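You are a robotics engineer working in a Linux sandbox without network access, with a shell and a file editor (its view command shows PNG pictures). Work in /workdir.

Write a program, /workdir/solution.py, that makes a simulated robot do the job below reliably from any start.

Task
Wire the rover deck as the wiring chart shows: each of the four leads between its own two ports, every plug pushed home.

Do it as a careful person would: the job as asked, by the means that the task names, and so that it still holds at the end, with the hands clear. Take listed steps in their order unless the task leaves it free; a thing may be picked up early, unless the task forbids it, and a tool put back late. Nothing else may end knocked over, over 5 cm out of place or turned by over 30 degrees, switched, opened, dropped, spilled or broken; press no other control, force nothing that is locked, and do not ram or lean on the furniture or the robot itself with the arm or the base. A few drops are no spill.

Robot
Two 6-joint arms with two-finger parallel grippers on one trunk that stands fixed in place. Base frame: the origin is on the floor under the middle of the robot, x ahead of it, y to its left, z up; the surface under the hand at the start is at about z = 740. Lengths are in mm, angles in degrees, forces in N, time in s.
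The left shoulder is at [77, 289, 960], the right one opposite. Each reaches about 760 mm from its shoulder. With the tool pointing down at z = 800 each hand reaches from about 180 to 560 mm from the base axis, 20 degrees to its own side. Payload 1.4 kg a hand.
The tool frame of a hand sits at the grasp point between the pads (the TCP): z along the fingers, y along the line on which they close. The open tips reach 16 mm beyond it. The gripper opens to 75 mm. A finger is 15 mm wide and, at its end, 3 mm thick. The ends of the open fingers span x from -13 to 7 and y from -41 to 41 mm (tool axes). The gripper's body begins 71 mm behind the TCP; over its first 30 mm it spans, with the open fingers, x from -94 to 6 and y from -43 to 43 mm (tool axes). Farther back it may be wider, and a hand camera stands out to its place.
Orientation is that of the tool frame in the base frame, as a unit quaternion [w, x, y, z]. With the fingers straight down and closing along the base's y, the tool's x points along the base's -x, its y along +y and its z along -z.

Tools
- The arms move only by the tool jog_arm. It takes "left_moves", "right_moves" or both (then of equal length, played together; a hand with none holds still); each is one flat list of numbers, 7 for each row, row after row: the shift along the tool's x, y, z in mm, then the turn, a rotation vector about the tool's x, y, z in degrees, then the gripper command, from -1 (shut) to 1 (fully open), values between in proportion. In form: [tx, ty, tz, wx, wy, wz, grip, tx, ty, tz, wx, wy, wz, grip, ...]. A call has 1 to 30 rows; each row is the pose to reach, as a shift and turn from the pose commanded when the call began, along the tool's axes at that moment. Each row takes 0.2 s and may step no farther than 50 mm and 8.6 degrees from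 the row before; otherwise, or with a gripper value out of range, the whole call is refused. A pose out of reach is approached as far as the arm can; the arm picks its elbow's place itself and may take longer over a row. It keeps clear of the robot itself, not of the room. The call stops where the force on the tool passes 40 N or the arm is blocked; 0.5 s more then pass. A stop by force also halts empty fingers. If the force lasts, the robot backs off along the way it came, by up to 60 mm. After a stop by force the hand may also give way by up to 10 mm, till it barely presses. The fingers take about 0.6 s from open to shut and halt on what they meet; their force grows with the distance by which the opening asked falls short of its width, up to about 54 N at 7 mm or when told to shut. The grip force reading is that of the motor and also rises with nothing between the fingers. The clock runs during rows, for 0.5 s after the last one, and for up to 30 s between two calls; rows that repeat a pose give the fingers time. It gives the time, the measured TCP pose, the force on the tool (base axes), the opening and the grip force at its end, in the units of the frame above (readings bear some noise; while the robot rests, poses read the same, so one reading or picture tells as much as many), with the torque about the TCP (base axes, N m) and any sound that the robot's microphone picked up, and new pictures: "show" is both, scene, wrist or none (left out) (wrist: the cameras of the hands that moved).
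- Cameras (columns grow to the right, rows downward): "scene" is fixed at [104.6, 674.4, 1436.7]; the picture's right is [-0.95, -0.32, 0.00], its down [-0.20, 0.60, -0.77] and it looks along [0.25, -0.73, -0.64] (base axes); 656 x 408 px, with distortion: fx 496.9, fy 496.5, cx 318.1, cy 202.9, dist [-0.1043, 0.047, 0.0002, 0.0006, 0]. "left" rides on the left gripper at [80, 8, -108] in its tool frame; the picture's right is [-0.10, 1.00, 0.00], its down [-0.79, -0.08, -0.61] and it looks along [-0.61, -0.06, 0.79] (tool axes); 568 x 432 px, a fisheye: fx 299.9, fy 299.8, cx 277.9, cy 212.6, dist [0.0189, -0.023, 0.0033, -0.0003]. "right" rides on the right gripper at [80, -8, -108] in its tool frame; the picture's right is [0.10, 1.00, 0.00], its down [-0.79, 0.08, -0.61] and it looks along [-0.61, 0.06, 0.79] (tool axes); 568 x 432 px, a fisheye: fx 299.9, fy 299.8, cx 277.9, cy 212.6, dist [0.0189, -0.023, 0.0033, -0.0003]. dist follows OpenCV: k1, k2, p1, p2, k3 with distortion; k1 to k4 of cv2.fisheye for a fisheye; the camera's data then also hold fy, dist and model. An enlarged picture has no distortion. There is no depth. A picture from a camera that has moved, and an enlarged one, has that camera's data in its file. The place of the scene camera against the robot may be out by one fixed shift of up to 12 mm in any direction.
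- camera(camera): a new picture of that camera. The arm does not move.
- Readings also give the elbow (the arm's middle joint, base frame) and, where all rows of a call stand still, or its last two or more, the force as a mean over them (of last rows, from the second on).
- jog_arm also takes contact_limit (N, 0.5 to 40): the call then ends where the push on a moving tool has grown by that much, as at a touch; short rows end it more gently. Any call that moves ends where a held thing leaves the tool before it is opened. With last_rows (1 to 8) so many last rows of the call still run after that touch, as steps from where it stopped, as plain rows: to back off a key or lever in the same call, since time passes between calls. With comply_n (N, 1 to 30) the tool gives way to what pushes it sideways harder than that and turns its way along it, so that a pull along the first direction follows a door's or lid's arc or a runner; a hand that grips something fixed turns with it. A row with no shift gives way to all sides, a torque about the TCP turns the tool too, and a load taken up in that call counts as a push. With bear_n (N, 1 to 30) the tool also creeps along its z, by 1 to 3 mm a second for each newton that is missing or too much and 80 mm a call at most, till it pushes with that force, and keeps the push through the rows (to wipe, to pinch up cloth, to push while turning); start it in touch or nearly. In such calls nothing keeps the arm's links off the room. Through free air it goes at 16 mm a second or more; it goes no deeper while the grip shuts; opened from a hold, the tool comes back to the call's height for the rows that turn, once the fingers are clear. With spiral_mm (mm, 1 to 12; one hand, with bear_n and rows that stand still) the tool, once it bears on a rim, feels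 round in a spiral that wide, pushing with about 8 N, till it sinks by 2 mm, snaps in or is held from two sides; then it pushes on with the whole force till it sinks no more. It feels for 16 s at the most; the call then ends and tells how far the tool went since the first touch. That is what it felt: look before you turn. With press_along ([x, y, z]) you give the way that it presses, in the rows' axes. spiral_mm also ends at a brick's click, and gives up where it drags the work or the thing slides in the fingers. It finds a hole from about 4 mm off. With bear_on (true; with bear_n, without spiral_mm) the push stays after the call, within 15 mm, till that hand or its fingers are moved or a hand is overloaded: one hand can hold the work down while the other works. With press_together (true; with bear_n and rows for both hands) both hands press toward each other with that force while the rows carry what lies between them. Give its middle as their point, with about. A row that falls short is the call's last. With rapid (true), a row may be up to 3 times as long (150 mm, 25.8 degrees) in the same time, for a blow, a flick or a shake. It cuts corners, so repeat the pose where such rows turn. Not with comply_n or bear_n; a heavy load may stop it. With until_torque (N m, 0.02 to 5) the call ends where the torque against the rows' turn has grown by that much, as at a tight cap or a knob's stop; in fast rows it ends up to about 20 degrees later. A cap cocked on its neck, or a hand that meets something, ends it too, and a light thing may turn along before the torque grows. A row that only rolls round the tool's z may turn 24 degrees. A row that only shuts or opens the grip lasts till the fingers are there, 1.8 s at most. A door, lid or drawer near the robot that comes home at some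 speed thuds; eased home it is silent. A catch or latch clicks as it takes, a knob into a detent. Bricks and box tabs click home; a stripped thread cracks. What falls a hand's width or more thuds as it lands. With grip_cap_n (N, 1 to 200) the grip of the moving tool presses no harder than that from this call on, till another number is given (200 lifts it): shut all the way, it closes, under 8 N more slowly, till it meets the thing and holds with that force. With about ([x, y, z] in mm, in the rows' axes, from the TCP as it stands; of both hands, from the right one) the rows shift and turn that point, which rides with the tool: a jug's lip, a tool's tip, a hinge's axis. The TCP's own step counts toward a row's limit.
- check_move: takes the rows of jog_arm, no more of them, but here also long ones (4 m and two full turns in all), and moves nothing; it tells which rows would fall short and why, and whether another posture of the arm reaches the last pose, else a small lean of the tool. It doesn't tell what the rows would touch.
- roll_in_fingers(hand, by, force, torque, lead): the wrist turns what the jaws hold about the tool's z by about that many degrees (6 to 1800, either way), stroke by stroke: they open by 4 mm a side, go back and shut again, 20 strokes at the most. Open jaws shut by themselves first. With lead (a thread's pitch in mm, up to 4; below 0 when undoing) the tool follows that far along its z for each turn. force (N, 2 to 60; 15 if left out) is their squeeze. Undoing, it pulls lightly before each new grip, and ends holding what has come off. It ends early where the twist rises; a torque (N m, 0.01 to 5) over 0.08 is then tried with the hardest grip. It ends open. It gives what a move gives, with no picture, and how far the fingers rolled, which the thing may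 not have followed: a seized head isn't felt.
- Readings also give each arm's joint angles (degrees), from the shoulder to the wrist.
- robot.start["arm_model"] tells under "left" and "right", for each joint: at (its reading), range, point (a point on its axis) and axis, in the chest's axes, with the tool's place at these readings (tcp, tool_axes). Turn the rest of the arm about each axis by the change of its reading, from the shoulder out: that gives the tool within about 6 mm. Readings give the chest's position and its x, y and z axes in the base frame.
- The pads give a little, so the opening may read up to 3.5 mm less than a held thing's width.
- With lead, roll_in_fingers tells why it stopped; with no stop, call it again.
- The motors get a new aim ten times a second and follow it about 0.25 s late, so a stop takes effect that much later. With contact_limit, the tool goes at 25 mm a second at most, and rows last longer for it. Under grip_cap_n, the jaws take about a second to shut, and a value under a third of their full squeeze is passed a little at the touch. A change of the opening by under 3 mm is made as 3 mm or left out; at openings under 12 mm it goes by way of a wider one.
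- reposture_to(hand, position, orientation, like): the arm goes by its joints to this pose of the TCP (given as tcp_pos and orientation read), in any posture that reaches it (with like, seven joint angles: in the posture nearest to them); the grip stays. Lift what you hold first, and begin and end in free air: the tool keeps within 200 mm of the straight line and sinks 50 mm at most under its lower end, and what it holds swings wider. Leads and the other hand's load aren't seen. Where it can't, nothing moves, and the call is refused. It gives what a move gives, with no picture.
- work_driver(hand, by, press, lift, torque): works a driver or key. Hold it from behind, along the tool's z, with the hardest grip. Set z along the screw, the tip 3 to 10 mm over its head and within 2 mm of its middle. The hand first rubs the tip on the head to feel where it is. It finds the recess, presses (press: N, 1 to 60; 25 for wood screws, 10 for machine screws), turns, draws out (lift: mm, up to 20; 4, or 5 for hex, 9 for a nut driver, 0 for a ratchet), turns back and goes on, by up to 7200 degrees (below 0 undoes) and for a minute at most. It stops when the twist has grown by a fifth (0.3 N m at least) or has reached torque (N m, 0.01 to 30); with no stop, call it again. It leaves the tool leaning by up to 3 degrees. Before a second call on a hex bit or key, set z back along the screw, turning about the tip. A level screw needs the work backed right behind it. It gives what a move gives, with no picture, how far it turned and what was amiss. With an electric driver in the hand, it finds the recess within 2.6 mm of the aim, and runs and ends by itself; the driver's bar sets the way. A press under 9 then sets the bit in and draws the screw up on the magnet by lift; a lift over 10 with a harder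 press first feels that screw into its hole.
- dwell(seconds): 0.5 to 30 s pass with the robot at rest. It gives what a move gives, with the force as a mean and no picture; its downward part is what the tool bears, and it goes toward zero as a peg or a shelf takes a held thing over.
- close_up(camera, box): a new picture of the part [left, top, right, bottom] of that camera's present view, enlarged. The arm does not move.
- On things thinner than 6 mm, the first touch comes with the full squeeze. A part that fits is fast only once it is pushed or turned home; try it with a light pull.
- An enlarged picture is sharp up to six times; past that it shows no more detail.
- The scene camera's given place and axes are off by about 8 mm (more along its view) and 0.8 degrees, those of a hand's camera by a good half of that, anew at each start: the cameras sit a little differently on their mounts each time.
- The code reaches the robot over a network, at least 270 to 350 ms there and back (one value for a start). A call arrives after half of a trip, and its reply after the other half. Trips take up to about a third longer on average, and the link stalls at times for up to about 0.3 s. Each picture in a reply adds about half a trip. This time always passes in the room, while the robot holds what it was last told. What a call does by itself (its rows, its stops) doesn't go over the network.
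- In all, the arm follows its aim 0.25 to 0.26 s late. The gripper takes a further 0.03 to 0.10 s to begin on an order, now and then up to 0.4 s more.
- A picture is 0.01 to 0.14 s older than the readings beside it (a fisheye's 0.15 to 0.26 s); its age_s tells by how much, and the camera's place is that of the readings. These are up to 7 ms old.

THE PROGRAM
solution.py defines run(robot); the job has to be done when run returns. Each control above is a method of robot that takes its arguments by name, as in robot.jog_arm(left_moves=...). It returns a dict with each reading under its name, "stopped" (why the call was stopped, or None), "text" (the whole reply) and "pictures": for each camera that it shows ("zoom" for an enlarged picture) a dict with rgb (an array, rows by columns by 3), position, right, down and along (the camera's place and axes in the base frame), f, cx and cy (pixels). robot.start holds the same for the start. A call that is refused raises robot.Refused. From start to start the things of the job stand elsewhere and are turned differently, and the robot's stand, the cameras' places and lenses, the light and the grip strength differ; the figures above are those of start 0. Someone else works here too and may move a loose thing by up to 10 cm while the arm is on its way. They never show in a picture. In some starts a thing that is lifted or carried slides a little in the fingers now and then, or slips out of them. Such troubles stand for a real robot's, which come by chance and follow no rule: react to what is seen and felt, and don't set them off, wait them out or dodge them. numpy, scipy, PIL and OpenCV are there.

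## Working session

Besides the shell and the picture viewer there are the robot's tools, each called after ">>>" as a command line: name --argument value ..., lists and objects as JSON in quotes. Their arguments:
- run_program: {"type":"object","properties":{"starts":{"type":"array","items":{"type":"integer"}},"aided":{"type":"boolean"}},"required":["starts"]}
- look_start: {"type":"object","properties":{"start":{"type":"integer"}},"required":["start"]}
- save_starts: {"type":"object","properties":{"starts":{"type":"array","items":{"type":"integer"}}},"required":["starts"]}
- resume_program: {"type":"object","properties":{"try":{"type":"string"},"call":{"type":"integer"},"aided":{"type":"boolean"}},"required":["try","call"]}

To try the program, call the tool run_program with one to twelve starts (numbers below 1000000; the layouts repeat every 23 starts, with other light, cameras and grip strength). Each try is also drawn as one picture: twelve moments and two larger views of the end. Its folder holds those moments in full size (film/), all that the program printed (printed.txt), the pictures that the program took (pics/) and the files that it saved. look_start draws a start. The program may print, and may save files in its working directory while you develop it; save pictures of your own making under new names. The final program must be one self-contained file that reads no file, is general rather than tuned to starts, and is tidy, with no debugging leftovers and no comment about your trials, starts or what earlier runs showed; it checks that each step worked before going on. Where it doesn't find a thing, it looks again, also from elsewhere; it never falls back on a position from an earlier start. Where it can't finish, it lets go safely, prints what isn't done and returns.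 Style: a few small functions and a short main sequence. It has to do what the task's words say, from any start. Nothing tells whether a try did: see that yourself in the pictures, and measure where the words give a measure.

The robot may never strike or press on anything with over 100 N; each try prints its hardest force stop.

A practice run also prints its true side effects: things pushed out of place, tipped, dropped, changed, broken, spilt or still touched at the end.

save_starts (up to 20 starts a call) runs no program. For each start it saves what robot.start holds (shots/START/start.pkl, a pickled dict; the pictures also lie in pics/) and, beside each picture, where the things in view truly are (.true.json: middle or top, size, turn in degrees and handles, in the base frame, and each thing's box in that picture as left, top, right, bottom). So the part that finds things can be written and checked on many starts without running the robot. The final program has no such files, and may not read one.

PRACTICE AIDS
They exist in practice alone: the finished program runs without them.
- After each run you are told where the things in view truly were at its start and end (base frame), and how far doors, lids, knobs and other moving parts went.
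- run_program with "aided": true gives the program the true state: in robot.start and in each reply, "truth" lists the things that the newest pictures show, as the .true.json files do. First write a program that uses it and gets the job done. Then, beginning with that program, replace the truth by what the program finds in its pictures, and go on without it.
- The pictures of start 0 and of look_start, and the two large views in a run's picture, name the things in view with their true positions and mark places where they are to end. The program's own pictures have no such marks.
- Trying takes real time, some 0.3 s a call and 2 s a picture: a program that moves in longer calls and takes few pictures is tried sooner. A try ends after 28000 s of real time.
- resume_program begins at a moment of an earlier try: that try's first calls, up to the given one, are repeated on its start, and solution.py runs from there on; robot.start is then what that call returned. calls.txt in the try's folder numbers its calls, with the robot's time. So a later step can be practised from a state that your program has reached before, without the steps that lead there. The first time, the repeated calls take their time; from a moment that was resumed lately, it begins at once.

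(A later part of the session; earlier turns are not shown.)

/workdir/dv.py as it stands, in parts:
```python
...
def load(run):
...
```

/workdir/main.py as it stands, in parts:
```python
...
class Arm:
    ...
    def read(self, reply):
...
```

```bash
cd /workdir && sed -n 420,900p solution.py
```

```text
        start = near - way * np.maximum(way * (near - start), RUN_UP)
        self.glide([start - way * FRICTION, start - way * FRICTION, near + way * FRICTION, end + way * FRICTION], pace)

    def pressing(self, point, force):
        """How far the aims must lie beyond the joints for a point of the hand to press with a force."""
        levers = [apply(self.place(self.q + step) - self.place(self.q - step), point) for step in np.eye(6) / 2]
        return np.degrees(np.dot(levers, force)) / 1000 / STIFFNESS

    def reach(self, T, near=None):
        postures = (self.angles(T, seed) for seed in (near, self.rest))
        return first((q for q in postures if q is not None), f"the {self.side} arm can't reach that far")

    def clears_trunk(self, T):
        """Whether the robot's own check lets the hand down to T, with room to spare."""
        origin, tcp = inv(self.chain(self.aim)[0]), self.chain(self.reach(T, self.rest))[0]
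        rows = [float(x) for up in (50, 0) for x in (*parts(origin @ pose((-12, 0, up)) @ tcp), 0)]
        return "would meet" not in self.ask("check_move", **{self.side + "_moves": rows})["text"]

    def grip(self, opening):
        self.opening = opening
        self.play([self.aim] * 2)

    def seen(self, picture):
        view = View(picture)
        view.rgb = balanced(view.rgb, self.cast)
        q = self.unchain(view.camera @ inv(self.mount), self.q)
        view.q = self.q if q is None else q
        view.camera = self.place(view.q) @ self.eye
        return view

    def look(self):
        return self.seen(self.ask("camera", camera=self.side)["pictures"][self.side])

    def zoom(self, point, half):
        """A close-up of half pixels to each side of a point."""
        size = np.array(self.lens.rgb.shape[1::-1])
        middle = np.clip(self.lens.project(point, self.hand @ self.eye), half, size - half)
        box = [int(x) for x in (*(middle - half), *(middle + half))]
        return self.seen(self.ask("close_up", camera=self.side, box=box)["pictures"]["zoom"])


# ---------------------------------------------------------------- getting the bearings

HUES = {"red": 0, "yellow": 47, "green": 138, "blue": 220}
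HUE_RANGES = {"red": 16, "yellow": 16, "green": 30, "blue": 20}


def coloured(rgb, colour, least=0.4, leeway=0):
    """Where a picture has a lead's colour, with at least that saturation."""
    hue, saturation, value = cv2.split(cv2.cvtColor(rgb, cv2.COLOR_RGB2HSV))
    near = np.abs((hue - HUES[colour] + 180) % 360 - 180) < HUE_RANGES[colour] + leeway
    if colour == "yellow":      # the table is yellowish too, most of all in shade, and bright light pales the plug
        least = 0.4 + 0.45 * least - 0.2 * np.clip((rgb[..., 1] - 150) / 80, 0, 1)
    return near & (saturation > least) & (saturation * value > 12)


def thick_blobs(mask, width):
    """Pixel lists (x, y) of the parts of a mask that are at least width pixels thick, largest first."""
    disc = cv2.getStructuringElement(cv2.MORPH_ELLIPSE, (width, width))
    count, labels = cv2.connectedComponents(cv2.morphologyEx(mask.astype(np.uint8), cv2.MORPH_OPEN, disc))
    return sorted((np.argwhere(labels == i)[:, ::-1] for i in range(1, count)), key=len, reverse=True)


def rough_deck(view, robot_frame):
    """The deck's pose before the robot, from the battery, driver and scanner, or None."""
    points = grid((540, 0, 35), (0, -2, 0), (-2, 0, 0), 500, 130)
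    rgb, seen, known = view.colours(apply(robot_frame, points)), [], []
    for colour, y in (("yellow", 262), ("red", -172), ("blue", -259)):
        for blob in thick_blobs(coloured(rgb, colour), 15)[:1]:
            spots = points[blob[:, 1], blob[:, 0]]
            front = spots[spots[:, 0] < spots[:, 0].min() + 50]
            seen.append(complex(front[:, 0].min() + 20, front[:, 1].mean()))
            known.append(complex(0, y))
    if len(seen) < 2:
        return None
    seen, known = np.array(seen), np.array(known)
    turn = np.angle(np.vdot(known - known.mean(), seen - seen.mean())) if np.ptp(known.imag) > 200 else 0
    origin = seen.mean() - known.mean() * np.exp(1j * turn)
    return pose((origin.real, origin.imag, 0), (0, 0, np.degrees(turn)))


def first_fix(view):
    """Registers a view whose distance from the deck is little known."""
    guess, tried = view.camera, []
    for scale in (1, 0.94, 1.06, 0.88, 1.13, 0.82, 1.2):
        view.camera = nudged(guess, np.r_[(scale - 1) * (guess[:3, 3] - [0, 0, LABEL_HEIGHT]), 0, 0, 0])
        tried.append((len(match_marks(view, False, 45)[0]), view.camera))
    for _, view.camera in sorted(tried, key=lambda t: -t[0])[:3]:
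        if register(view, 42, 14):
            return True
    return False


def fingertips(view, eye):
    """The point between the open fingertips in the camera's axes, or None."""
    tips = inv(eye)
    across = tips[:3, 1]
    down = np.cross(across, tips[:3, 3])
    down *= np.sign(down @ tips[:3, 2]) / norm(down)
    view.camera, rays = np.eye(4), []
    for side in (1, -1):
        points = grid(tips[:3, 3] + side * FINGER_SPAN / 2 * across, across / 10, down / 10, 300, 440)
        rgb = cv2.GaussianBlur(view.colours(points), (0, 0), 1.2)
        value = rgb.max(2)
        dark = (value < np.percentile(value, [0.5, 70]).mean()) & (np.ptp(rgb, axis=2) < 30)
        blobs = [blob for blob in thick_blobs(dark, 9) if blob[:, 1].min() == 0]
        if not blobs:
            return None
        end = blobs[0][blobs[0][:, 1] > blobs[0][:, 1].max() - 8]
        if end[:, 1].max() > 430 or np.ptp(end[:, 0]) > 45:
            return None
        rays.append(points[end[:, 1].max(), round(end[:, 0].mean())])
    ranges, miss = np.linalg.lstsq(np.transpose([rays[0], -rays[1]]), across * FINGER_SPAN, rcond=None)[:2]
    return ranges @ rays / 2 if miss[0] < 4 else None


def raised(T, height):
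    return pose((0, 0, height)) @ T


def travel(arm, goal, height):
    """Goes to the goal with the fingertips that high on the way, or as high as the arm gets them."""
    arm.anchor()
    way = []
    for end in (arm.hand, goal):
        above = (raised(end, up) for up in np.arange(height - end[2, 3], 5, -10))
        way += islice((T for T in above if arm.angles(T) is not None), 1)
    arm.go(*way, goal)


def park(arm):
    """Lifts the hand and takes it out to its own side."""
    if np.abs(arm.q - arm.rest).max() > 3:
        travel(arm, arm.place(arm.rest), 110)


def find_fingers(arm):
    """Measures where the camera sits against the fingertips, with the bare table behind them."""
    brightest, last = 0, None
    arm.anchor()
    for x, y in ((280, 150), (300, 110), (270, 70), (290, 190), (310, 50), (260, 120)):
        arm.go(hand_pose((x, y * arm.outward, 130), 0, 0))
        view = arm.zoom(arm.hand[:3, 3], 112)
        view.rgb = brightest = np.maximum(view.rgb, brightest)
        tips = fingertips(view, arm.eye)
        if tips is not None and last is not None and norm(tips - last) < 0.7:
            arm.eye = pose(-apply(arm.eye, tips)) @ arm.eye
            return
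        last = tips
    raise Trouble(f"the {arm.side} camera doesn't show the fingertips")


def find_deck(arm):
    """Finds the deck and from then on takes its frame as the arm's."""
    robot_frame = arm.base
    for x, y, z in ((330, 60, 170), (300, 0, 150), (350, 130, 190), (280, 80, 210)):
        arm.go(arm.base @ inv(robot_frame) @ hand_pose((x, y * arm.outward, z), 0, 22))
        deck = rough_deck(arm.look(), arm.base @ inv(robot_frame))
        if deck is None:
            continue
        arm.base = inv(deck) @ robot_frame
        arm.go(hand_pose((-140, 20 * arm.outward, 125), 0, 28))
        view = arm.zoom((0, 0, LABEL_HEIGHT), 100)
        if first_fix(view):
            arm.learn(view)
            return
    raise Trouble(f"the {arm.side} camera doesn't show the deck")


def get_bearings(arm):
    """Learns the arm's errors from views of the labels in several postures."""
    find_fingers(arm)
    find_deck(arm)
    for x, y, z, heading, tilt in ((-70, 20, 90, 0, 35), (-80, 70, 85, -45, 25), (-110, 110, 110, 35, 20),
                                   (-60, 210, 80, 0, 35)):
        goal = hand_pose((x, y * arm.outward, z), heading * arm.outward, tilt)
        if arm.angles(goal) is not None:
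            arm.go(goal)
            view = arm.zoom((0, goal[1, 3] - x * np.tan(np.radians(heading * arm.outward)) / 2, LABEL_HEIGHT), 120)
            if register(view, 14, 14):
                arm.learn(view)
    park(arm)


# ---------------------------------------------------------------- seeing the plugs

# colour: (width and height of the body, length of the nose)
PLUGS = {"red": (13, 13, 9), "blue": (17, 12, 9), "green": (12, 12, 14), "yellow": (16, 14, 13)}
FLAT_NOSED = ("blue", "yellow")
BODY, CORD = 28, 5      # length of the body, thickness of the cord
MIDDLE = np.array([-BODY / 2, 0, 0])


@lru_cache(None)
def plug_shape(colour):
    """Corners of a plug's body and of its strain relief."""
    core = np.array(PLUGS[colour][:2]) / 2 - 2.8
    turns = np.radians([quarter + step for quarter in range(0, 360, 90) for step in (0.01, 30, 60, 89.99)])
    ring = np.c_[np.cos(turns), np.sin(turns)]

    def section(x, radius, core=0):
        return np.c_[np.full(len(ring), x), np.sign(ring) * core + ring * radius]

    body = [section(x, radius, core) for x, radius in ((0, 1.25), (-1.5, 2.75), (1.5 - BODY, 2.75), (-BODY, 1.25))]
    return np.vstack(body), np.vstack([section(-BODY, 4.2), section(-BODY - 9, 3)])


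def outline(view, plug, shape):
    """Points of a plug, in its frame, that make its outline in a view, with their outward normals."""
    pixels = [view.project(apply(plug, part)).astype(np.float32) for part in shape]
    hulls = [cv2.convexHull(part, returnPoints=False).ravel() for part in pixels]
    points, normals = [], []
    for part, flat, hull, other in zip(shape, pixels, hulls, (pixels[1][hulls[1]], pixels[0][hulls[0]])):
        spacing = cv2.arcLength(pixels[0][hulls[0]], True) / 130
        for a, b in zip(hull, np.roll(hull, -1)):
            edge = flat[b] - flat[a]
            count = int(norm(edge) / spacing + 0.5)
            for share in (np.arange(count) + 0.5) / max(count, 1):
                point = part[a] + share * (part[b] - part[a])
                free = cv2.pointPolygonTest(other, tuple(map(float, flat[a] + share * edge)), True) < -spacing / 2
                if free and (point[0] > part[-1, 0] or part is shape[0] or abs(point[1]) > 2.7):
                    points.append(point)
                    normals.append(np.array([edge[1], -edge[0]]) / norm(edge))
    return np.array(points), np.array(normals)


def colour_edges(view, colour, pixels, normals, reach):
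    """How far along each normal the colour ends, or nan."""
    steps = np.arange(-reach - 5, reach + 5.1, 0.5)
    along = normals[:, ::-1] * [1, -1]
    lines = pixels[:, None] + steps[:, None] * normals[:, None]
    rgb = np.mean([view.sample(lines + side * along[:, None]) for side in (-1.5, -0.5, 0.5, 1.5)], axis=0)
    inside = cv2.blur(coloured(rgb, colour, 0.25, leeway=7).astype(np.float32), (6, 1))
    ends = np.pad(inside[:, :-6] - inside[:, 6:], ((0, 0), (3, 3)))
    tint = cv2.cvtColor(np.float32([[[HUES[colour], 1, 1]]]), cv2.COLOR_HSV2RGB).ravel()
    fall = -np.gradient(cv2.GaussianBlur(rgb @ (tint - tint.mean()), (9, 1), 1.6), axis=1)
    offsets = np.full(len(pixels), np.nan)
    for i, end in enumerate((ends - 0.2 * np.abs(steps) / reach).argmax(1)):
        if ends[i, end] > 0.7 and 6 < end < len(steps) - 7:
            weights = np.maximum(fall[i, end - 6:end + 7] - 0.4 * fall[i, end - 6:end + 7].max(), 1e-9)
            offsets[i] = weights @ steps[end - 6:end + 7] / weights.sum()
    return offsets


def fit_plug(view, colour, guess, slack, reaches=(3, 2, 1.2, 0.8, 0.5, 0.4), pivot=MIDDLE):
    """A plug's pose by its outline, within about slack of the guess, and the share of the outline that fits."""
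    per_mm = view.f[0] / norm(apply(guess, MIDDLE) - view.camera[:3, 3])

    def moved(x):
        return guess @ pose(pivot) @ pose(x[:3], x[3:]) @ inv(pose(pivot))

    def misses(x):
        return ((view.project(apply(moved(x), points)) - edges) * normals).sum(1) / per_mm

    x = np.zeros(6)
    for reach in reaches:
        points, normals = outline(view, moved(x), plug_shape(colour))
        pixels = view.project(apply(moved(x), points))
        edges = pixels + colour_edges(view, colour, pixels, normals, round(reach * per_mm) + 1)[:, None] * normals
        effect = np.nan_to_num([misses(x + step) - misses(x) for step in np.eye(6) / 20]) * 20
        for _ in range(4):
            off = np.nan_to_num(misses(x))
            weighted = effect / ((0.3 * reach) ** 2 + off ** 2) / 4
            x -= np.linalg.solve(weighted @ effect.T + np.diag(slack ** -2.0), weighted @ off + x / slack ** 2)
    return moved(x), np.mean(np.abs(misses(x)) < 0.25)


def match_plug(view, colour, guesses, reach):
    """(score, pose) of the guesses, each shifted across the line of sight to where the colour fits it best."""
    middle = apply(guesses[0], MIDDLE)
    eye = view.camera[:3, 3]
    along = (middle - eye) / norm(middle - eye)
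    across = np.cross(view.camera[:3, 1], along)
    axes = np.array([across, np.cross(along, across)]) / norm(across)
    size = 2 * (int(reach) + 30) + 1
    mask = coloured(view.colours(grid(middle, *(axes / 2), 2 * size, 2 * size)), colour, 0.3).astype(np.float32)
    found = []
    for guess in guesses:
        shadow = np.zeros((122, 122), np.uint8)
        for part in plug_shape(colour):
            rays = apply(guess, part) - eye
            flat = (rays * norm(middle - eye) / (rays @ along)[:, None]) @ axes.T
            cv2.fillConvexPoly(shadow, cv2.convexHull(np.int32(flat * 2 + 61)), 1)
        border = cv2.dilate(shadow, np.ones((13, 13))) - shadow
        template = np.float32(shadow / shadow.sum() - border / border.sum())
        _, score, _, spot = cv2.minMaxLoc(cv2.matchTemplate(mask, template, cv2.TM_CCORR))
        found.append((score, nudged(guess, np.r_[(np.array(spot) / 2 - int(reach)) @ axes, 0, 0, 0])))
    return sorted(found, key=lambda f: -f[0])


def heading_of(T):
    return np.degrees(np.arctan2(T[1, 0], T[0, 0]))


def lying(colour, middle, heading, roll=0):
    """The pose of a plug that lies on the table."""
    return pose((*middle[:2], PLUGS[colour][1] / 2), (0, 0, heading)) @ pose(-MIDDLE, (roll, 0, 0))


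def sight_plug(view, colour, guesses, reach):
    """The pose of a loose plug within reach of the guesses, or None."""
    fits = []
    for _, guess in match_plug(view, colour, guesses, reach)[:3]:
        fits.append(fit_plug(view, colour, guess, np.array([4, 4, 3, 2, 2, 10])))
        if fits[-1][1] > 0.85:
            break
    if max(share for _, share in fits) < 0.85:
        start = max(fits, key=lambda fit: fit[1])[0]
        for roll in (0, 30, -30, 90) if colour in FLAT_NOSED else (0, 30, -30):
            plug, share = fit_plug(view, colour, start @ pose(turn=(roll, 0, 0)), np.array([4, 4, 6, 15, 10, 10]))
            fits.append((plug, share - 0.08))
    plug, share = max(fits, key=lambda fit: fit[1])
    return plug if share > 0.5 else None


def sight_again(view, colour, plug, reach, turns=(0, -15, 15)):
    plug = sight_plug(view, colour, [plug @ pose(MIDDLE, (0, 0, turn)) @ pose(-MIDDLE) for turn in turns], reach)
    if plug is None:
        raise Trouble(f"the {colour} plug is not where it was")
    return plug


def at_height(view, plug, point, height):
    """The plug slid along the line of sight, where a picture tells least, till a point of it is that high."""
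    sight = apply(plug, point) - view.camera[:3, 3]
    return pose(sight * (height - apply(plug, point)[2]) / sight[2]) @ plug


def level(plug):
    """The plug's pose without its roll."""
    pitch = -np.degrees(np.arcsin(plug[2, 0]))
    return pose(plug[:3, 3], (0, 0, heading_of(plug))) @ pose(turn=(0, pitch if abs(pitch) > 4 else 0, 0))


def roll_of(plug):
    """By how much a plug stands on an edge."""
    roll = (np.degrees(np.arctan2(plug[2, 1], plug[2, 2])) + 45) % 90 - 45
    return roll if abs(roll) > 12 else 0


def on_its_side(colour, plug):
    return colour in FLAT_NOSED and abs(float(plug[2, 1])) > 0.7


# ---------------------------------------------------------------- finding plugs and choosing a grip

# The wiring chart. colour: (left port, right port)
LEADS = {
    "red": ("BATTERY: 12 V OUT", "COMPUTER: 12 V IN"),
    "blue": ("CAMERA: DATA", "COMPUTER: USB B"),
    "green": ("COMPUTER: SERIAL", "DRIVER: SERIAL"),
    "yellow": ("COMPUTER: NET A", "SCANNER: NET"),
}
COLOURS = {port: colour for colour, ports in LEADS.items() for port in ports}
# The devices' ports from the outside in, then the computer's from the inside out: so few loops cover loose plugs.
ORDER = sorted(COLOURS, key=lambda port: abs(PORTS[port][0]) * (1 if port.startswith("COMPUTER") else -1))
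EDGE = -250         # of the table, toward the robot
TABLETOP = grid((-175, 0, 6), (0, -1, 0), (-1, 0, 0), 860, 370)
# Where a hand looks at the table from: (x, outward y, outward heading)
LOOKOUTS = ((-150, 230, 0), (-150, 20, -50), (-200, 320, -40), (-110, 120, 30), (-220, 60, 0))
# How a hand looks down on a plug: (its tilt, how far its camera stays behind the plug)
OVERHEAD = ((-15, 0), (-5, 25), (5, 50), (15, 75), (25, 110), (33, 140), (40, 180))
# What stands on the deck: (front, middle y, half width, top)
BLOCKS = [(-6, 0, 320, 14), (0, 0, 305, 62), (0, 175, 42, 83), (6, -259, 45, 82), (30, 0, 120, 75)]


def take_turn(arms, arm):
    """Gets the other arm out of this one's way."""
    park(arms[arm is arms[0]])
    return arm


def nearest_first(arms, y):
    return sorted(arms, key=lambda arm: -arm.outward * (y - arm.base[1, 3]))


def in_reach(arm, hand, above=60):
    """Whether the arm reaches a pose, and the way to it from above, with room to spare in its joints."""
    q = arm.angles(hand, arm.rest)
    if q is None or np.any((q < arm.limits[0] + 4) | (q > arm.limits[1] - 4)) or q[2] > 158:
        return False
    return arm.angles(raised(hand, above), q) is not None


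def seen_on(view, colour, port, point):
    """Whether a point is seen in line with the plug in a port."""
    corners = np.vstack(plug_shape(colour)) * [1.1, 1.3, 1.3]
    hull = cv2.convexHull(view.project(apply(port_pose(port), corners)).astype(np.float32))
    return cv2.pointPolygonTest(hull, tuple(map(float, view.project(point))), False) >= 0


def add_plugs(arm, view, colour, plugs, wired):
    """Adds the loose plugs of a colour that a view shows."""
    for blob in thick_blobs(coloured(view.colours(TABLETOP), colour, 0.3), 9)[:6]:
        spot, known = TABLETOP[blob[:, 1], blob[:, 0]].mean(0), [apply(plug, MIDDLE) for plug in plugs]
        if (len(plugs) == len(free_ports(colour, wired)) or not 60 < len(blob) < 2500 or spot[0] > -3
                or any(norm(spot - other) < 18 for other in known)
                or any(seen_on(view, colour, port, spot) for port in LEADS[colour] if port in wired)):
            continue
        close = arm.zoom(spot, 30)
        plug = sight_plug(close, colour, [lying(colour, spot, heading) for heading in range(0, 360, 15)], 12)
        if plug is not None:
            plug = at_height(close, plug, MIDDLE, PLUGS[colour][1] / 2)
            if all(norm(apply(plug, MIDDLE) - other) > 20 for other in known):
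                plugs.append(plug)


def free_ports(colour, wired):
    return [port for port in LEADS[colour] if port not in wired]


def find_plugs(arms, colour, wired):
    """The loose plugs of a lead, and the points of the table that leads cover."""
    plugs, clutter = [], []
    order = nearest_first(arms, np.mean([PORTS[port][0] for port in LEADS[colour]]))
    for lookouts, arm in product((LOOKOUTS[:2], LOOKOUTS[2:]), order):
        for x, y, heading in lookouts:
            hand = hand_pose((x, y * arm.outward, 170), heading * arm.outward, 0)
            if not in_reach(arm, hand, 0):
                continue
            travel(take_turn(arms, arm), hand, 110)
            view = arm.look()
            clutter += [TABLETOP[coloured(view.colours(TABLETOP), other)][::5] for other in PLUGS]
            add_plugs(arm, view, colour, plugs, wired)
            if len(plugs) == len(free_ports(colour, wired)):
                return plugs, np.vstack(clutter)
    return plugs, np.vstack(clutter)


def tried_on(plug, tried):
    """The grips that were tried on a plug where it still lies."""
    return [grip for place, grip in tried if norm(gap(place, plug)[:3]) < 12]


def pair_up(plugs, ports, tried):
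    """(plug, port) so that the lead stays uncrossed, in the order in which to try them."""
    on_right = [any(apply(inv(plug), apply(other, MIDDLE))[1] > 1 for other in plugs) for plug in plugs]
    pairs = [(plug, ports[-1 if right else 0]) for plug, right in zip(plugs, on_right)]
    return sorted(pairs, key=lambda pair: (len(tried_on(pair[0], tried)) // 2, ORDER.index(pair[1])))


def go_over(arms, point, height):
    """Brings a camera straight above a point, or as near to that as it gets. Gives its arm."""
    for (tilt, behind), arm, heading in product(OVERHEAD, nearest_first(arms, point[1]), (0, -45, -90, 45)):
        hand = hand_pose((0, 0, height), heading * arm.outward, tilt)
        hand[:2, 3] = point[:2] - (hand @ arm.eye)[:2, 3] + hand[:2, 0] * behind
        if in_reach(arm, hand, 0) and take_turn(arms, arm).clears_trunk(hand):
            arm.opening = 75
            travel(arm, hand, 100)
            return arm
    raise Trouble("no camera gets over the lead")


def other_leads(view, colour, points, own):
    """The points at which a lead is seen, but for this colour where it is expected."""
    rgb = view.colours(points)
    seen = np.any([coloured(rgb, other) & (~own | (other != colour)) for other in PLUGS], axis=0)
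    return points[seen & (points[..., 0] < -4)]


def look_down(arms, colour, plug):
    """Looks at a plug from above. Gives its pose, and the points round it that other leads cover."""
    view = go_over(arms, apply(plug, MIDDLE), 95).zoom(apply(plug, MIDDLE), 75)
    plug = sight_again(view, colour, plug, 20, (0, -15, 15, 180, 165, 195))
    around = grid((-20, 0, 0), (1, 0, 0), (0, 1, 0), 80, 50)
    own = np.abs(around[..., 1]) <= 2.5 + np.where(around[..., 0] > -BODY - 3, PLUGS[colour][0] / 2, 4)
    return plug, other_leads(view, colour, apply(level(plug), around), own)


def is_clear(hand, opening, wired, margin):
    """Whether the fingers and the camera keep off the deck and off the plugs in it."""
    fingers = [(-front * (10 + 1.07 * up), side * (opening / 2 + thick * (3 + 0.3 * up)), -up)
               for up in range(0, 88, 2) for front in (0, 0.5, 1) for side in (1, -1) for thick in (0, 1)]
    box = np.array(list(product((-1, -0.5, 0, 0.5, 1), repeat=3)))
    body, camera = box * [50, 43, 15] + [-50, 0, -102], box * [24, 31, 24] + [74, 0, -124]
    x, y, z = apply(hand, np.vstack([fingers, body, camera])).T
    hits = [(x > front - margin) & (np.abs(y - middle) < half + margin) & (z < top + margin)
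            for front, middle, half, top in BLOCKS]
    hits += [(x > -45 - margin) & (np.abs(y - PORTS[port][0]) < 9 + margin) & (np.abs(z - PORT_HEIGHT) < 7 + margin)
             for port in wired]
    return not np.any(hits)
```

```bash
cd /workdir && sed -n 900,1371p solution.py
```

```text
    return not np.any(hits)


def can_push(grip, port, wired, margin):
    hand = port_pose(port) @ inv(grip.held)
    return is_clear(hand, PLUGS[grip.colour][0], set(wired) - {port}, margin) and in_reach(grip.arm, hand)


class Grip:
    """A way to take a plug, with the fingertips back mm behind its front. hand is in the plug's frame.

    The hand may lean and stand askew to keep off the deck: the plug comes straight as the fingers close.
    """

    def __init__(self, arm, colour, tilt, back=21, spare=18, lean=0, skew=0, backward=False):
        width, height, _ = PLUGS[colour]
        self.arm, self.colour, self.back, self.best_fit = arm, colour, back, 0.5
        self.opening = width + max(spare, 8 + 0.42 * abs(skew))
        pads = pose((7 - back, 0, 1 - height / 2 + width * abs(lean) / 115))
        straight = hand_pose((7 if backward else -7, 0, 0), 180 * backward, tilt)
        self.hand = pads @ pose(turn=(0, 0, skew)) @ pose(turn=(lean, 0, 0)) @ straight
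        self.held = inv(pads @ straight)

    def is_free(self, hand, wired):
        return all(is_clear(raised(hand, z), self.opening, wired, 3) for z in (0, 15, 30)) and in_reach(self.arm, hand)

    def covers(self, plug, points):
        """How many of the points lie between the open fingers."""
        x, y, _ = apply(inv(plug), points).T
        return np.sum((np.abs(x + self.back - 6) < 9) & (np.abs(y) < self.opening / 2 + 2))


def ways_in(arms, colour, port, wired, roll=0):
    """(cost, grip) of the grips that can push a plug into this port, the best first."""
    ways = []
    for tilt, back, (far, arm) in product((33, 38, 29, 24), (21, 25), enumerate(nearest_first(arms, PORTS[port][0]))):
        if can_push(Grip(arm, colour, tilt, back), port, wired, 2.5):
            ways += [(abs(tilt - 33) / 2 + far + back - 21 + (18 - spare) / 4 + abs(lean) / 3 + abs(skew) / 4,
                      Grip(arm, colour, tilt, back, spare, roll + lean, skew))
                     for spare, lean, skew in product((18, 10), (0, -10, 10), range(-24, 25, 12))]
    return sorted(ways, key=lambda way: way[0])


def ways_over(arms, colour, roll):
    """(cost, grip) of the grips that only move a plug."""
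    ways = product(arms, (20, 33, 0), (19, 9, 30), (False, True), range(-30, 31, 10))
    return [(25 + abs(tilt - 20) / 10 + abs(back - 19) / 3 + abs(lean - roll) / 2 + 8 * backward,
             Grip(arm, colour, tilt, back, 11, lean, 0, backward)) for arm, tilt, back, backward, lean in ways]


def free_spots(colour, plug, others, wired, clutter):
    """Poses for a plug on the table, the best first: near, clear of leads, and of its other end as that is dragged."""
    here, spots = apply(plug, MIDDLE), []
    anchors = [apply(port_pose(port), (-37, 0, 0)) for port in LEADS[colour] if port in wired]
    clutter = clutter[norm(clutter - here, axis=1) > 20]
    for x, y, heading in product(range(-190, -70, 20), range(-250, 251, 25), range(-75, 76, 25)):
        shift = np.array([x, y, here[2]]) - here
        if 40 < norm(shift) < 260:
            spot, ahead = lying(colour, (x, y), heading), plug[:3, 0] * (plug[:3, 0] @ shift)
            dragged = [apply(other, MIDDLE) + move for other in others for move in (shift, shift / 2, ahead, ahead / 2)]
            things = np.vstack([clutter, *dragged])
            room = min(norm(things - apply(spot, (along, 0, 0)), axis=1).min(initial=99) for along in (5, -18))
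            taut = max([norm(apply(spot, (-37, 0, 0)) - anchor) - 230 for anchor in anchors] + [0])
            over_edge = max([EDGE + 25 - point[0] for point in dragged] + [0])
            turn = norm(gap(level(plug), spot)[3:])
            spots.append((norm(shift) + 15 * max(0, 25 - room) + 5 * (taut + over_edge) + turn, spot))
    return [spot for _, spot in sorted(spots, key=lambda s: s[0])]


def choose_grip(arms, colour, plug, port, wired, cover, spots, failed):
    """(cost, grip, port, spot). No port if the grip only gets the plug to the spot, a better place to take it from."""
    def cost(price, grip, goal):
        repeats = sum((other.arm, other.back) == (grip.arm, grip.back) for other in failed if other)
        covered = grip.covers(level(plug), cover)
        return price + 1.5 * covered + 200 * bool(goal and covered > 30) + 3 * repeats ** 3, grip, goal

    sideways = on_its_side(colour, plug)
    options = [cost(*way, port) for way in ways_in(arms, colour, port, wired, roll_of(plug)) if not sideways]
    options += [cost(*way, None) for way in ways_over(arms, colour, roll_of(plug))]
    best = [grip for _, grip in ways_in(arms, colour, port, wired)[:4]]
    spots = list(islice((spot for spot in spots if any(grip.is_free(spot @ grip.hand, wired) for grip in best)), 40))
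    for price, grip, goal in sorted(options, key=lambda option: option[0]):
        hand = level(plug) @ grip.hand
        if price < 80 and grip.is_free(hand, wired) and take_turn(arms, grip.arm).clears_trunk(hand):
            for spot, roll in product(spots + [level(plug)] * bool(goal), (52, -52) if sideways else (0,)):
                spot = raised(spot, 5 * sideways) @ pose(turn=(roll, 0, 0))
                if grip.is_free(spot @ inv(grip.held), wired) and grip.arm.clears_trunk(spot @ inv(grip.held)):
                    return price, grip, goal, spot
    raise Trouble(f"no hand gets at the {colour} plug")


# ---------------------------------------------------------------- fetching a plug by its cord

CORD_LENGTH = 350       # of the shortest lead


def follow(view, colour, plug):
    """Poses along a plug's cord, 5 mm apart and facing the plug, as if all of it lay on the table."""
    eye, tail = view.camera[:3, 3], apply(plug, (-BODY - 9, 0, 0))
    path = [pose(tail + (tail - eye) * (tail[2] - CORD / 2) / (eye - tail)[2], (0, 0, heading_of(plug)))]
    strip, lost = grid((-8, 0, 0), (1, 0, 0), (0, 1, 0), 14, 5).reshape(-1, 3), 0
    while lost < 6 and len(path) < 100 and path[-1][0, 3] > EDGE + 5:
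        steps = np.array(list(product((-1.5, 0, 1.5) if len(path) > 1 else range(-8, 9, 2), range(-40, 41, 5))))
        ways = [path[-1] @ pose((0, side, 0), (0, 0, turn)) for side, turn in steps]
        shares = coloured(view.colours(np.array([apply(way, strip) for way in ways])), colour, 0.28).mean(1)
        best = np.argmax(shares - np.abs(steps) @ [0.03, 0.005])
        path.append(ways[best] @ pose((-5, 0, 0)))
        lost = 0 if shares[best] > 0.3 else lost + 1
    return path[:len(path) - lost]


def tethered(goal, port, slack):
    """A pose drawn toward the plug in a port till so much slack cord reaches from there."""
    away = (goal[:3, 3] - apply(port_pose(port), (-BODY - 9, 0, 0))) * [1, 1, 0]
    return pose(-away * max(0, 1 - slack / norm(away))) @ goal


def pulls(view, colour, plug, wired, tried):
    """(cost, poses) of the ways to pull a point of the cord so that the loose plug comes into the open.

    plug is that one or, where it isn't seen, the lead's wired one. What hangs over the edge is hoisted.
    """
    path, unseen = follow(view, colour, plug), plug[2, 3] > PORT_HEIGHT - 5
    hanging = unseen and path[-1][0, 3] < EDGE + 40
    if unseen:
        path = [T @ pose(turn=(0, 0, 180)) for T in path[::-1]][0 if hanging else 7:]
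    around, side = grid((0, 0, 0), (1, 0, 0), (0, 1, 0), 36, 34), np.sign(plug[1, 3])
    for i, hold in enumerate(path[3:45], 3):
        if EDGE + 18 < hold[0, 3] < -12:
            crowd = len(other_leads(view, colour, apply(hold, around), np.abs(around[..., 1]) < 6))
            if hanging:
                way = [pose((-80, (hold[1, 3] + plug[1, 3]) / 2, 170), (0, 0, 180)),
                       pose((-110, plug[1, 3] + 110 * side, 8), (0, 0, 180 + 30 * side))]
            else:
                way = [pose(hold[:3, 3] - apply(path[0], (16, 0, -5))) @ hold]
                way[0][:2, 3] = np.clip(way[0][:2, 3], (EDGE + 25, -390), (-110, 390))
                for port in wired.keys() & LEADS[colour]:
                    way = [tethered(way[0], port, 5 * (len(path) - i) if unseen else CORD_LENGTH - 5 * i)]
            yield 5 * i + crowd + max(0, hold[0, 3] + 85) + 50 * len(tried_on(hold, tried)), [hold, *way]


def ways_to_pull(arms, colour, plug, wired, tried):
    """(arm, hold, poses of the hand) for pulls at a plug's cord, which is looked at from more and more places."""
    turned = plug @ pose((-BODY, 0, 0), (0, 0, 180))        # a half hidden plug may be seen the wrong way round
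    looks = [(200, plug)] if plug[2, 3] > PORT_HEIGHT - 5 else product((100, 180), (plug, turned))
    for behind, end in looks:
        view = go_over(arms, np.minimum(apply(end, (-behind, 0, 0))[:2], (0, np.inf)), 130).look()
        ways = [way for _, way in sorted(pulls(view, colour, end, wired, tried), key=lambda pull: pull[0])]
        for way, tilt, arm, turn in product(ways, (0, 15), nearest_first(arms, plug[1, 3]), (0, 180)):
            hands = [T @ hand_pose((0, 0, -CORD / 2), turn, tilt) for T in way]
            if all(is_clear(hand, 24, wired, 3) and in_reach(arm, hand, 30) for hand in hands):
                if all(take_turn(arms, arm).clears_trunk(hand) for hand in hands):
                    yield arm, way[0], hands


def tug(arms, colour, plug, wired, tried):
    """Draws a plug that no hand gets at into the open, by a free stretch of its cord."""
    arm, hold, hands = first(ways_to_pull(arms, colour, plug, wired, tried), f"no hand gets at the {colour} lead")
    tried.append((hold, None))
    arm.opening = 24
    travel(arm, raised(hands[0], 40), 90)
    try:
        arm.approach(*[raised(hands[0], height) for height in (30, 10, -6)], pace=4)
        arm.grip(0)
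        if not 0.5 < arm.width < 12:
            raise Trouble(f"the fingers missed the {colour} cord")
        arm.go(*hands[1:], pace=15)
    finally:
        arm.grip(24)
        arm.go(raised(arm.hand, 50))


# ---------------------------------------------------------------- handling a plug

CARRY = 62                      # height of the fingertips on the way
# Newtons aimed at, row by row. The harder pushes end in a stop, whose recoil may draw the plug back.
GENTLE, FIRM = (8, 13, 18, 18, 18, 13, 8, 3, 0), (7, 14, 20, 30, 20, 14, 7, 3, 0)
PUSHES = [FIRM] + [(6, 12, 18, 34, top, top, 34, 18, 6, 0) for top in (34, 42, 48, 53, 53)]


def close_on(grip, least, most):
    grip.arm.grip(0)
    grip.arm.snapped = False
    if not least < grip.arm.width < most:
        raise Trouble(f"the fingers did not close on the {grip.colour} plug alone")


def pick(grip, plug, exact):
    """Takes a plug off the table; if exact, flat by its sides."""
    arm, width = grip.arm, PLUGS[grip.colour][1 if on_its_side(grip.colour, plug) else 0]
    arm.opening = grip.opening
    travel(arm, raised(level(plug) @ grip.hand, 38), 90)
    plug = sight_again(arm.zoom(apply(plug, MIDDLE), 69), grip.colour, plug, 14)
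    arm.approach(*[raised(level(plug) @ grip.hand, height) for height in (30, 18, 12)])
    with suppress(Trouble):     # from so near, glare can hide its colour
        plug = sight_again(arm.zoom(apply(plug, MIDDLE), 61), grip.colour, plug, 6)
    if apply(plug, MIDDLE)[2] > PLUGS[grip.colour][1] / 2 + 8:      # on another plug, which must stay behind
        grip.hand, grip.held = raised(grip.hand, 3.5), grip.held @ pose((0, 0, -3.5))
    arm.approach(*[raised(level(plug) @ grip.hand, height) for height in (17, 7, -0.7)], pace=4)
    if gap(level(plug) @ grip.hand, arm.hand)[2] > 8 and arm.force[2] > 12:
        raise Trouble(f"something keeps the fingers from the {grip.colour} plug")
    close_on(grip, width - 2, width + (0.3 if exact else 1.8 + abs(roll_of(plug)) / 7))


def lift(arm, crossing):
    """Lifts the hand, and away from the leads that cross its plug so that they slide off."""
    away = (arm.hand[:3, 3] - crossing.mean(0)) * [1, 1, 0] if len(crossing) > 10 else np.zeros(3)
    goals = [pose(far * away / max(norm(away), 1)) @ raised(arm.hand, CARRY - 15) for far in (70, 45, 20, 0)]
    arm.go(raised(arm.hand, 20), next((T for T in goals if T[0, 3] < -70 and in_reach(arm, T, 0)), goals[-1]))


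def check_hold(grip, view):
    """Finds the plug's pose in the hand anew."""
    hand = view.camera @ inv(grip.arm.eye)
    kept = fit_plug(view, grip.colour, hand @ grip.held, np.array([0.5, 0.3, 0.3, 1, 0.7, 0.7]), (0.8, 0.5, 0.4))
    moved = fit_plug(view, grip.colour, hand @ grip.held, np.array([2, 1, 2, 2, 5, 1.5]))
    plug, share = moved if moved[1] > kept[1] + 0.1 else kept
    grip.best_fit = max(grip.best_fit, share)
    if share < grip.best_fit / 2 or grip.arm.width < PLUGS[grip.colour][0] - 3:
        raise Trouble(f"the {grip.colour} plug has slipped")
    grip.held = inv(hand) @ plug


def let_go(grip):
    """Opens the fingers a little and draws them up and away."""
    grip.arm.grip(grip.opening)
    here = grip.arm.hand
    back = pose((-8, 0, 0)) if here[0, 3] > -50 and here[2, 3] > 20 else pose()
    grip.arm.go(back @ raised(here, 25), back @ back @ raised(here, 45))


def lay_down(grip, spot):
    hand = spot @ inv(grip.held)
    travel(grip.arm, raised(hand, 15), CARRY)
    grip.arm.approach(raised(hand, 15), raised(hand, 8), raised(hand, 1.5))


def port_view(arm, port):
    """A close-up of a port with the labels beside it."""
    y = PORTS[port][0]
    return arm.zoom((0, y - np.sign(y) * 35 * (abs(y) > 200), PORT_HEIGHT), 135)


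def hover(arm, port, hand):
    """Goes over a pose of the hand at a port, and learns the arm's errors there. Gives the view."""
    for back, up in ((25, 55), (50, 60), (70, 45)):
        goal = pose((-back, 0, up)) @ hand
        travel(arm, goal, 70)
        if norm(gap(goal, arm.hand)[:3]) > 20:
            raise Trouble(f"the {arm.side} hand is held back")
        view = port_view(arm, port)
        if register(view, 9, 7):
            arm.learn(view)
            return view
    raise Trouble(f"the labels at {port} can't be read")


def at_port(grip, port):
    """Where the held plug is seen to be from its port."""
    view = port_view(grip.arm, port)
    register(view, 5, 4)
    check_hold(grip, view)
    return inv(port_pose(port)) @ view.camera @ inv(grip.arm.eye) @ grip.held


def press(arm, aims, rapid=False):
    """Plays rows that press on a plug; they may well end in a stop."""
    with suppress(Trouble):
        arm.play(aims, rapid)


def enter(grip, aim):
    """Slides the nose lightly down over the hole, wagging, then wiggles it in under a growing push."""
    arm, nose, hand = grip.arm, PLUGS[grip.colour][2], aim @ inv(grip.held)
    arm.approach(*[pose((-nose - room, 0, 2)) @ hand for room in (16, 6, 1.5)])
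    ahead, home = (arm.reach(pose((5, 0, 0)) @ arm.hand) - arm.q) / 5, arm.reach(hand)
    forward, left, up = (arm.pressing(apply(grip.held, (nose, 0, 0)), way) for way in np.eye(3))
    wag, bob = np.resize([0, 1, 0, -1], 17), np.resize([1, 0, -1, 0], 17)
    arm.play([arm.aim + ahead * (1.5 + 7 * i / 16) + 0.8 * left * wag[i] for i in range(17)])
    wiggle = [2 * forward] + [4 * forward + i / 4 * (left * wag[i] + up * bob[i] / 2) for i in range(17)]
    shove = [(home - arm.aim) * min(1, i / 3) + force * forward for i, force in enumerate(GENTLE)]
    press(arm, arm.aim + np.array(wiggle + shove))


def push(grip, forces, askew=(0, 0, 0)):
    """Pushes the held plug along the port, turning it straight from how askew it stands."""
    arm, plug = grip.arm, grip.arm.hand @ grip.held
    straight = arm.aim + arm.reach(plug @ pose(turn=-np.clip(askew, -3, 3)) @ inv(grip.held)) - arm.q
    forward = arm.pressing(grip.held[:3, 3], (1, 0, 0))
    press(arm, [straight + forward * force for force in forces], rapid=True)


def push_home(grip, port, pushes, most_out):
    """Pushes harder and harder till the plug snaps in. Tells whether its nose has stayed in the hole."""
    while not grip.arm.snapped:
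        plug = at_port(grip, port)
        if plug[0, 3] < -most_out or norm(plug[1:3, 3]) > 3.5:
            return False
        if not pushes:
            break
        push(grip, pushes.pop(0), parts(plug)[3:])
    push(grip, FIRM)
    return True


def seat(grip, port, wired):
    """Lines the held plug up with the port that it is near, and pushes it in."""
    arm, nose, pushes = grip.arm, PLUGS[grip.colour][2], list(PUSHES)
    for offset in (0, 0, 0, 2, -2, 0):
        before = grip.held
        arm.approach(*[pose((-nose - room, 0, 0)) @ port_pose(port) @ inv(before) for room in (22, 12, 6)])
        plug = at_port(grip, port)
        caught = plug[0, 3] > -nose - 1.5       # it has not come back with the hand, so the hole holds its nose
        miss = apply(plug @ inv(grip.held) @ before, (nose, 0, 0)) + [6, -offset, -0.5]
        if not can_push(grip, port, wired, -1) or inv(grip.held)[2, 3] > 0:
            raise Trouble(f"the {grip.colour} plug sits badly in the fingers")
        enter(grip, pose(-np.clip(miss, -6, 6)) @ port_pose(port))
        if push_home(grip, port, pushes, nose + 1.5 if caught else 8.3):
            return
    raise Trouble(f"the {grip.colour} plug does not enter {port}")


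def plug_in(grip, port, wired):
    """Carries the held plug to its port and seats it."""
    arm = grip.arm
    check_hold(grip, arm.zoom(apply(arm.hand @ grip.held, MIDDLE), 55))
    inward = arm.hand
    inward[:3, 3] = -100, inward[1, 3] + 0.6 * (PORTS[port][0] - inward[1, 3]), CARRY + 8
    if arm.hand[0, 3] < -140 and len(free_ports(grip.colour, wired)) == 2 and in_reach(arm, inward, 0):
        arm.go(inward)      # turned out there, a loose lead would swing over the edge
    check_hold(grip, hover(arm, port, port_pose(port) @ inv(grip.held)))
    arm.go(pose((-PLUGS[grip.colour][2] - 25, 0, 8)) @ port_pose(port) @ inv(grip.held))
    seat(grip, port, wired)


def inspect(arms, port, wired):
    """Looks down on a port, and notes in wired where the plug in it is."""
    colour, y = COLOURS[port], PORTS[port][0]
    ways = product(nearest_first(arms, y), [hand_pose((0, y, 50), 0, tilt) for tilt in (8, 20, 33)])
    arm, hand = first(((arm, hand) for arm, hand in ways if in_reach(arm, pose((-25, 0, 55)) @ hand, 20)),
                      f"no camera gets over {port}")
    arm.opening = 75
    view = hover(take_turn(arms, arm), port, hand)
    slack = np.array([3, 0.6, 0.3, 5, 4, 4])
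    fits = [fit_plug(view, colour, port_pose(port) @ pose((-out, 0, 0)), slack, pivot=(out, 0, 0))
            for out in range(0, PLUGS[colour][2] + 1, 3)]
    plug, share = max(fits, key=lambda fit: fit[1])
    plug = at_height(view, plug, (0, 0, 0), PORT_HEIGHT)
    wired.pop(port, None)
    if share > 0.5:
        wired[port] = plug


@contextmanager
def handling(arms, grip, port, spot, wired):
    """Ends with letting go and a look at the port. After trouble, a plug still held is laid on the spot."""
    arm = grip.arm
    try:
        yield
    except Trouble:
        if arm.opening == 0 and arm.width > 3 and arm.hand[2, 3] > 20:
            arm.go(pose((-25 if arm.hand[0, 3] > -70 else 0, 0, 0)) @ arm.hand)
            lay_down(grip, spot)
        raise
    finally:
        let_go(grip)
        if port:
            inspect(arms, port, wired)


def reseat(arms, port, wired, tried):
    """Takes a plug that is not quite in and presses it home, or else seats it anew."""
    plug, (_, grip) = wired[port], first(ways_in(arms, COLOURS[port], port, wired), f"no hand gets at {port}")
    arm, hand, width = take_turn(arms, grip.arm), level(plug) @ grip.hand, PLUGS[grip.colour][0]
    forces = PUSHES[min(2 * len(tried_on(plug, tried)), len(PUSHES) - 1)]
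    tried.append((plug, grip))
    arm.opening = grip.opening
    hover(arm, port, hand)
    with handling(arms, grip, port, lying(grip.colour, (-100, plug[1, 3]), 0), wired):
        arm.approach(raised(hand, 30), raised(hand, 12), hand)
        close_on(grip, width - 2, width + 1.8)
        if plug[0, 3] > -3.5:
            push(grip, forces)
            push(grip, FIRM)
        else:
            seat(grip, port, wired)


def next_job(arms, colour, pairs, clutter, wired, tried):
    """(grip, port, spot, plug, cover) for a plug of a lead, or None if no hand gets at one."""
    choices = []
    for rough, port in pairs:
        try:
            plug, cover = look_down(arms, colour, rough)
            spots = free_spots(colour, plug, [other for other, _ in pairs if other is not rough], wired, clutter)
            price, grip, port, spot = choose_grip(arms, colour, plug, port, wired, cover, spots, tried_on(plug, tried))
        except Trouble:
            tried.append((rough, None))
            continue
        choices.append((price, grip, port, spot, plug, cover))
        if price < 20 or len(cover) < 20:
            break
    return min(choices, key=lambda choice: choice[0])[1:] if choices else None


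def wire_next(arms, colour, wired, tried):
    """Puts a plug of a lead into its port, or first moves it to a better place."""
    plugs, clutter = find_plugs(arms, colour, wired)
    pairs = pair_up(plugs, free_ports(colour, wired), tried)
    ends = [plug for plug, _ in pairs] + [wired[port] for port in LEADS[colour] if port in wired]
    if not ends:
        raise Trouble(f"no {colour} plug is to be seen")
    job = next_job(arms, colour, pairs, clutter, wired, tried)
    if job is None:
        return tug(arms, colour, ends[0], wired, tried)
    grip, port, spot, plug, cover = job
    arm = take_turn(arms, grip.arm)
    tried.append((plug, grip))
    with handling(arms, grip, port, spot, wired):
        pick(grip, plug, exact=bool(port))
        if port:
            lift(arm, cover[np.abs(apply(inv(level(plug)), cover)[:, 1]) < 9])
            plug_in(grip, port, wired)
        else:
            lay_down(grip, spot)


def not_home(wired, tried):
    """The ports whose plugs stand out. A little more is allowed of one that was pressed again."""
    return [port for port, plug in wired.items() if plug[0, 3] < -0.8 - 0.25 * min(3, len(tried_on(plug, tried)))]


def wire_all(arms, wired, tried):
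    """Works till a last look along the deck shows every plug home. A port that holds things up is put off."""
    turns = dict.fromkeys(ORDER, 0)
    for _ in range(40):
        try:
            if not_home(wired, tried):
                reseat(arms, not_home(wired, tried)[0], wired, tried)
            elif len(wired) < len(COLOURS):
                port = min((port for port in ORDER if port not in wired), key=lambda port: turns[port] // 4)
                turns[port] += 1
                if turns[port] > 1:     # the last go at this lead may have changed what is in its ports
                    for end in LEADS[COLOURS[port]]:
                        inspect(arms, end, wired)
                if port not in wired:
                    wire_next(arms, COLOURS[port], wired, tried)
            else:
                for port in sorted(COLOURS, key=lambda port: PORTS[port][0]):
                    inspect(arms, port, wired)
                if len(wired) == len(COLOURS) and not not_home(wired, tried):
                    return
        except Trouble as trouble:
            print("Trying again:", trouble)


def run(robot):
    arms, wired, tried = [Arm(robot, side) for side in ("left", "right")], {}, []
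    try:
        for arm in arms:
            park(arm)
        for arm in arms:
            get_bearings(arm)
        wire_all(arms, wired, tried)
    except Trouble as trouble:
        print("Giving up:", trouble)
    for arm in arms:
        with suppress(Trouble):
            park(arm)
    for port in COLOURS:
        if port not in wired or port in not_home(wired, tried):
            print(f"Not done: no {COLOURS[port]} plug is home in {port}.")
```

```bash
cd /workdir && cat > visits.py <<'EOF'
import sys, glob, json, os
import numpy as np
for d in sorted(glob.glob(sys.argv[1])):
    fs = sorted(glob.glob(d+'/pics/*_zoom.json'), key=lambda f:int(os.path.basename(f).split('_')[0]))
    rows=[]
    for f in fs:
        j=json.load(open(f)); rows.append((int(os.path.basename(f).split('_')[0]), j['position'], j['along']))
    vis=[]
    for a,b in zip(rows,rows[1:]):
        if 865<=a[1][2]<=925 and b[1][2]<865 and b[2][0]>0.8:
            n=0
            for r in rows[rows.index(b):]:
                if r[1][2]<865 and r[2][0]>0.8: n+=1
                else: break
            vis.append((b[0], round(b[1][1]), n))
    print(d, len(vis), vis, open(d+'/printed.txt').read().strip().replace('\n',' | '))
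EOF
python3 visits.py 'runs/064_start*'
```

```text
runs/064_start690 8 [(81, 272, 2), (123, -267, 2), (164, 181, 1), (203, -183, 3), (244, 24, 2), (279, -33, 2), (312, -72, 2), (347, 104, 2)] 
runs/064_start691 8 [(94, 221, 2), (135, -319, 1), (171, 137, 2), (208, -230, 3), (248, -16, 2), (284, -76, 1), (315, -118, 2), (403, 65, 2)] 
runs/064_start692 8 [(90, 319, 1), (131, -222, 1), (169, 233, 1), (206, -134, 2), (245, 74, 2), (280, 16, 2), (314, -24, 2), (350, 154, 2)] 
runs/064_start693 8 [(83, 327, 1), (123, -219, 2), (162, 237, 2), (206, -134, 2), (243, 76, 2), (278, 35, 3), (317, -19, 1), (350, 159, 1)] 
runs/064_start694 10 [(82, 224, 2), (126, -315, 1), (164, 138, 2), (202, -225, 3), (214, -228, 4), (233, -222, 3), (276, -31, 4), (316, -73, 3), (354, -109, 2), (389, 64, 2)] 
runs/064_start695 8 [(85, 202, 1), (125, 369, 1), (164, -171, 3), (306, 120, 1), (342, -86, 1), (375, 79, 2), (410, 25, 2), (449, 277, 2)] Trying again: the fingers did not close on the blue plug alone
runs/064_start696 8 [(79, 376, 5), (138, -166, 3), (182, 286, 3), (229, -76, 3), (271, 128, 5), (320, 77, 1), (355, 38, 2), (391, 208, 2)] 
runs/064_start697 8 [(80, 216, 1), (121, -314, 3), (164, 131, 2), (202, -231, 3), (245, -37, 2), (278, -76, 3), (360, -117, 1), (394, 55, 2)] 
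runs/064_start698 8 [(83, 216, 2), (126, -316, 3), (171, 133, 1), (207, -231, 3), (248, -22, 2), (283, -80, 2), (317, -120, 1), (350, 58, 2)] 
runs/064_start699 9 [(90, 365, 2), (132, -170, 1), (171, -171, 3), (218, 279, 3), (293, -83, 3), (332, 125, 2), (368, 68, 2), (404, 25, 2), (440, 204, 1)] Trying again: the yellow plug sits badly in the fingers
runs/064_start700 8 [(82, 219, 1), (122, -322, 3), (166, 128, 3), (208, -230, 1), (244, -35, 1), (276, -74, 2), (309, -116, 1), (344, 53, 2)] 
runs/064_start701 8 [(82, 218, 1), (121, -314, 2), (200, 133, 2), (264, -228, 2), (300, -23, 4), (341, -74, 1), (371, -116, 1), (406, 55, 2)] 
```

```bash
cd /workdir && for s in 696 699 695; do ls runs/064_start$s/pics/*_zoom.png | tail -8 | tr '\n' ' '; echo; grep -v -E "^[0-9]+ [0-9.]+ s [a-z_]+$" runs/064_start$s/calls.txt | head; done; cat mont.py
```

```text
runs/064_start696/pics/406_zoom.png runs/064_start696/pics/408_zoom.png runs/064_start696/pics/411_zoom.png runs/064_start696/pics/413_zoom.png runs/064_start696/pics/415_zoom.png runs/064_start696/pics/418_zoom.png runs/064_start696/pics/420_zoom.png runs/064_start696/pics/422_zoom.png 
runs/064_start699/pics/453_zoom.png runs/064_start699/pics/455_zoom.png runs/064_start699/pics/457_zoom.png runs/064_start699/pics/460_zoom.png runs/064_start699/pics/462_zoom.png runs/064_start699/pics/464_zoom.png runs/064_start699/pics/466_zoom.png runs/064_start699/pics/468_zoom.png 
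runs/064_start695/pics/464_zoom.png runs/064_start695/pics/466_zoom.png runs/064_start695/pics/468_zoom.png runs/064_start695/pics/471_zoom.png runs/064_start695/pics/473_zoom.png runs/064_start695/pics/475_zoom.png runs/064_start695/pics/477_zoom.png runs/064_start695/pics/480_zoom.png 
import cv2, numpy as np, sys
def mont(files,out,cols=3,rot=False,scale=1.0):
    ims=[cv2.imread(f) if isinstance(f,str) else f for f in files]
    if rot: ims=[i[::-1,::-1] for i in ims]
    if scale!=1: ims=[cv2.resize(i,None,fx=scale,fy=scale,interpolation=cv2.INTER_AREA if scale<1 else cv2.INTER_CUBIC) for i in ims]
    h=max(i.shape[0] for i in ims); w=max(i.shape[1] for i in ims)
    rows=(len(ims)+cols-1)//cols
    M=np.zeros((rows*h,cols*w,3),np.uint8)
    for k,i in enumerate(ims):
        y,x=k//cols*h,k%cols*w
        M[y:y+i.shape[0],x:x+i.shape[1]]=i
        if isinstance(files[k],str): cv2.putText(M,files[k].split('/')[-1][:-4],(x+4,y+14),0,0.45,(255,0,255),1)
    cv2.imwrite(out,M)
if __name__=='__main__':
    a=sys.argv
    mont(a[5:],a[1],int(a[2]),a[3]=='r',float(a[4]))
```

```bash
cd /workdir && python3 mont.py v/chk064.png 3 n 0.7 runs/064_start696/pics/420_zoom.png runs/064_start699/pics/466_zoom.png runs/064_start695/pics/475_zoom.png runs/064_start695/pics/480_zoom.png $(ls runs/064_start693/pics/*_zoom.png | tail -2 | head -1) $(ls runs/064_start694/pics/*_zoom.png | tail -7 | head -1) && python3 -c "
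import cv2; print(cv2.imread('/workdir/v/chk064.png').shape)"
```

```text
(796, 1194, 3)
```

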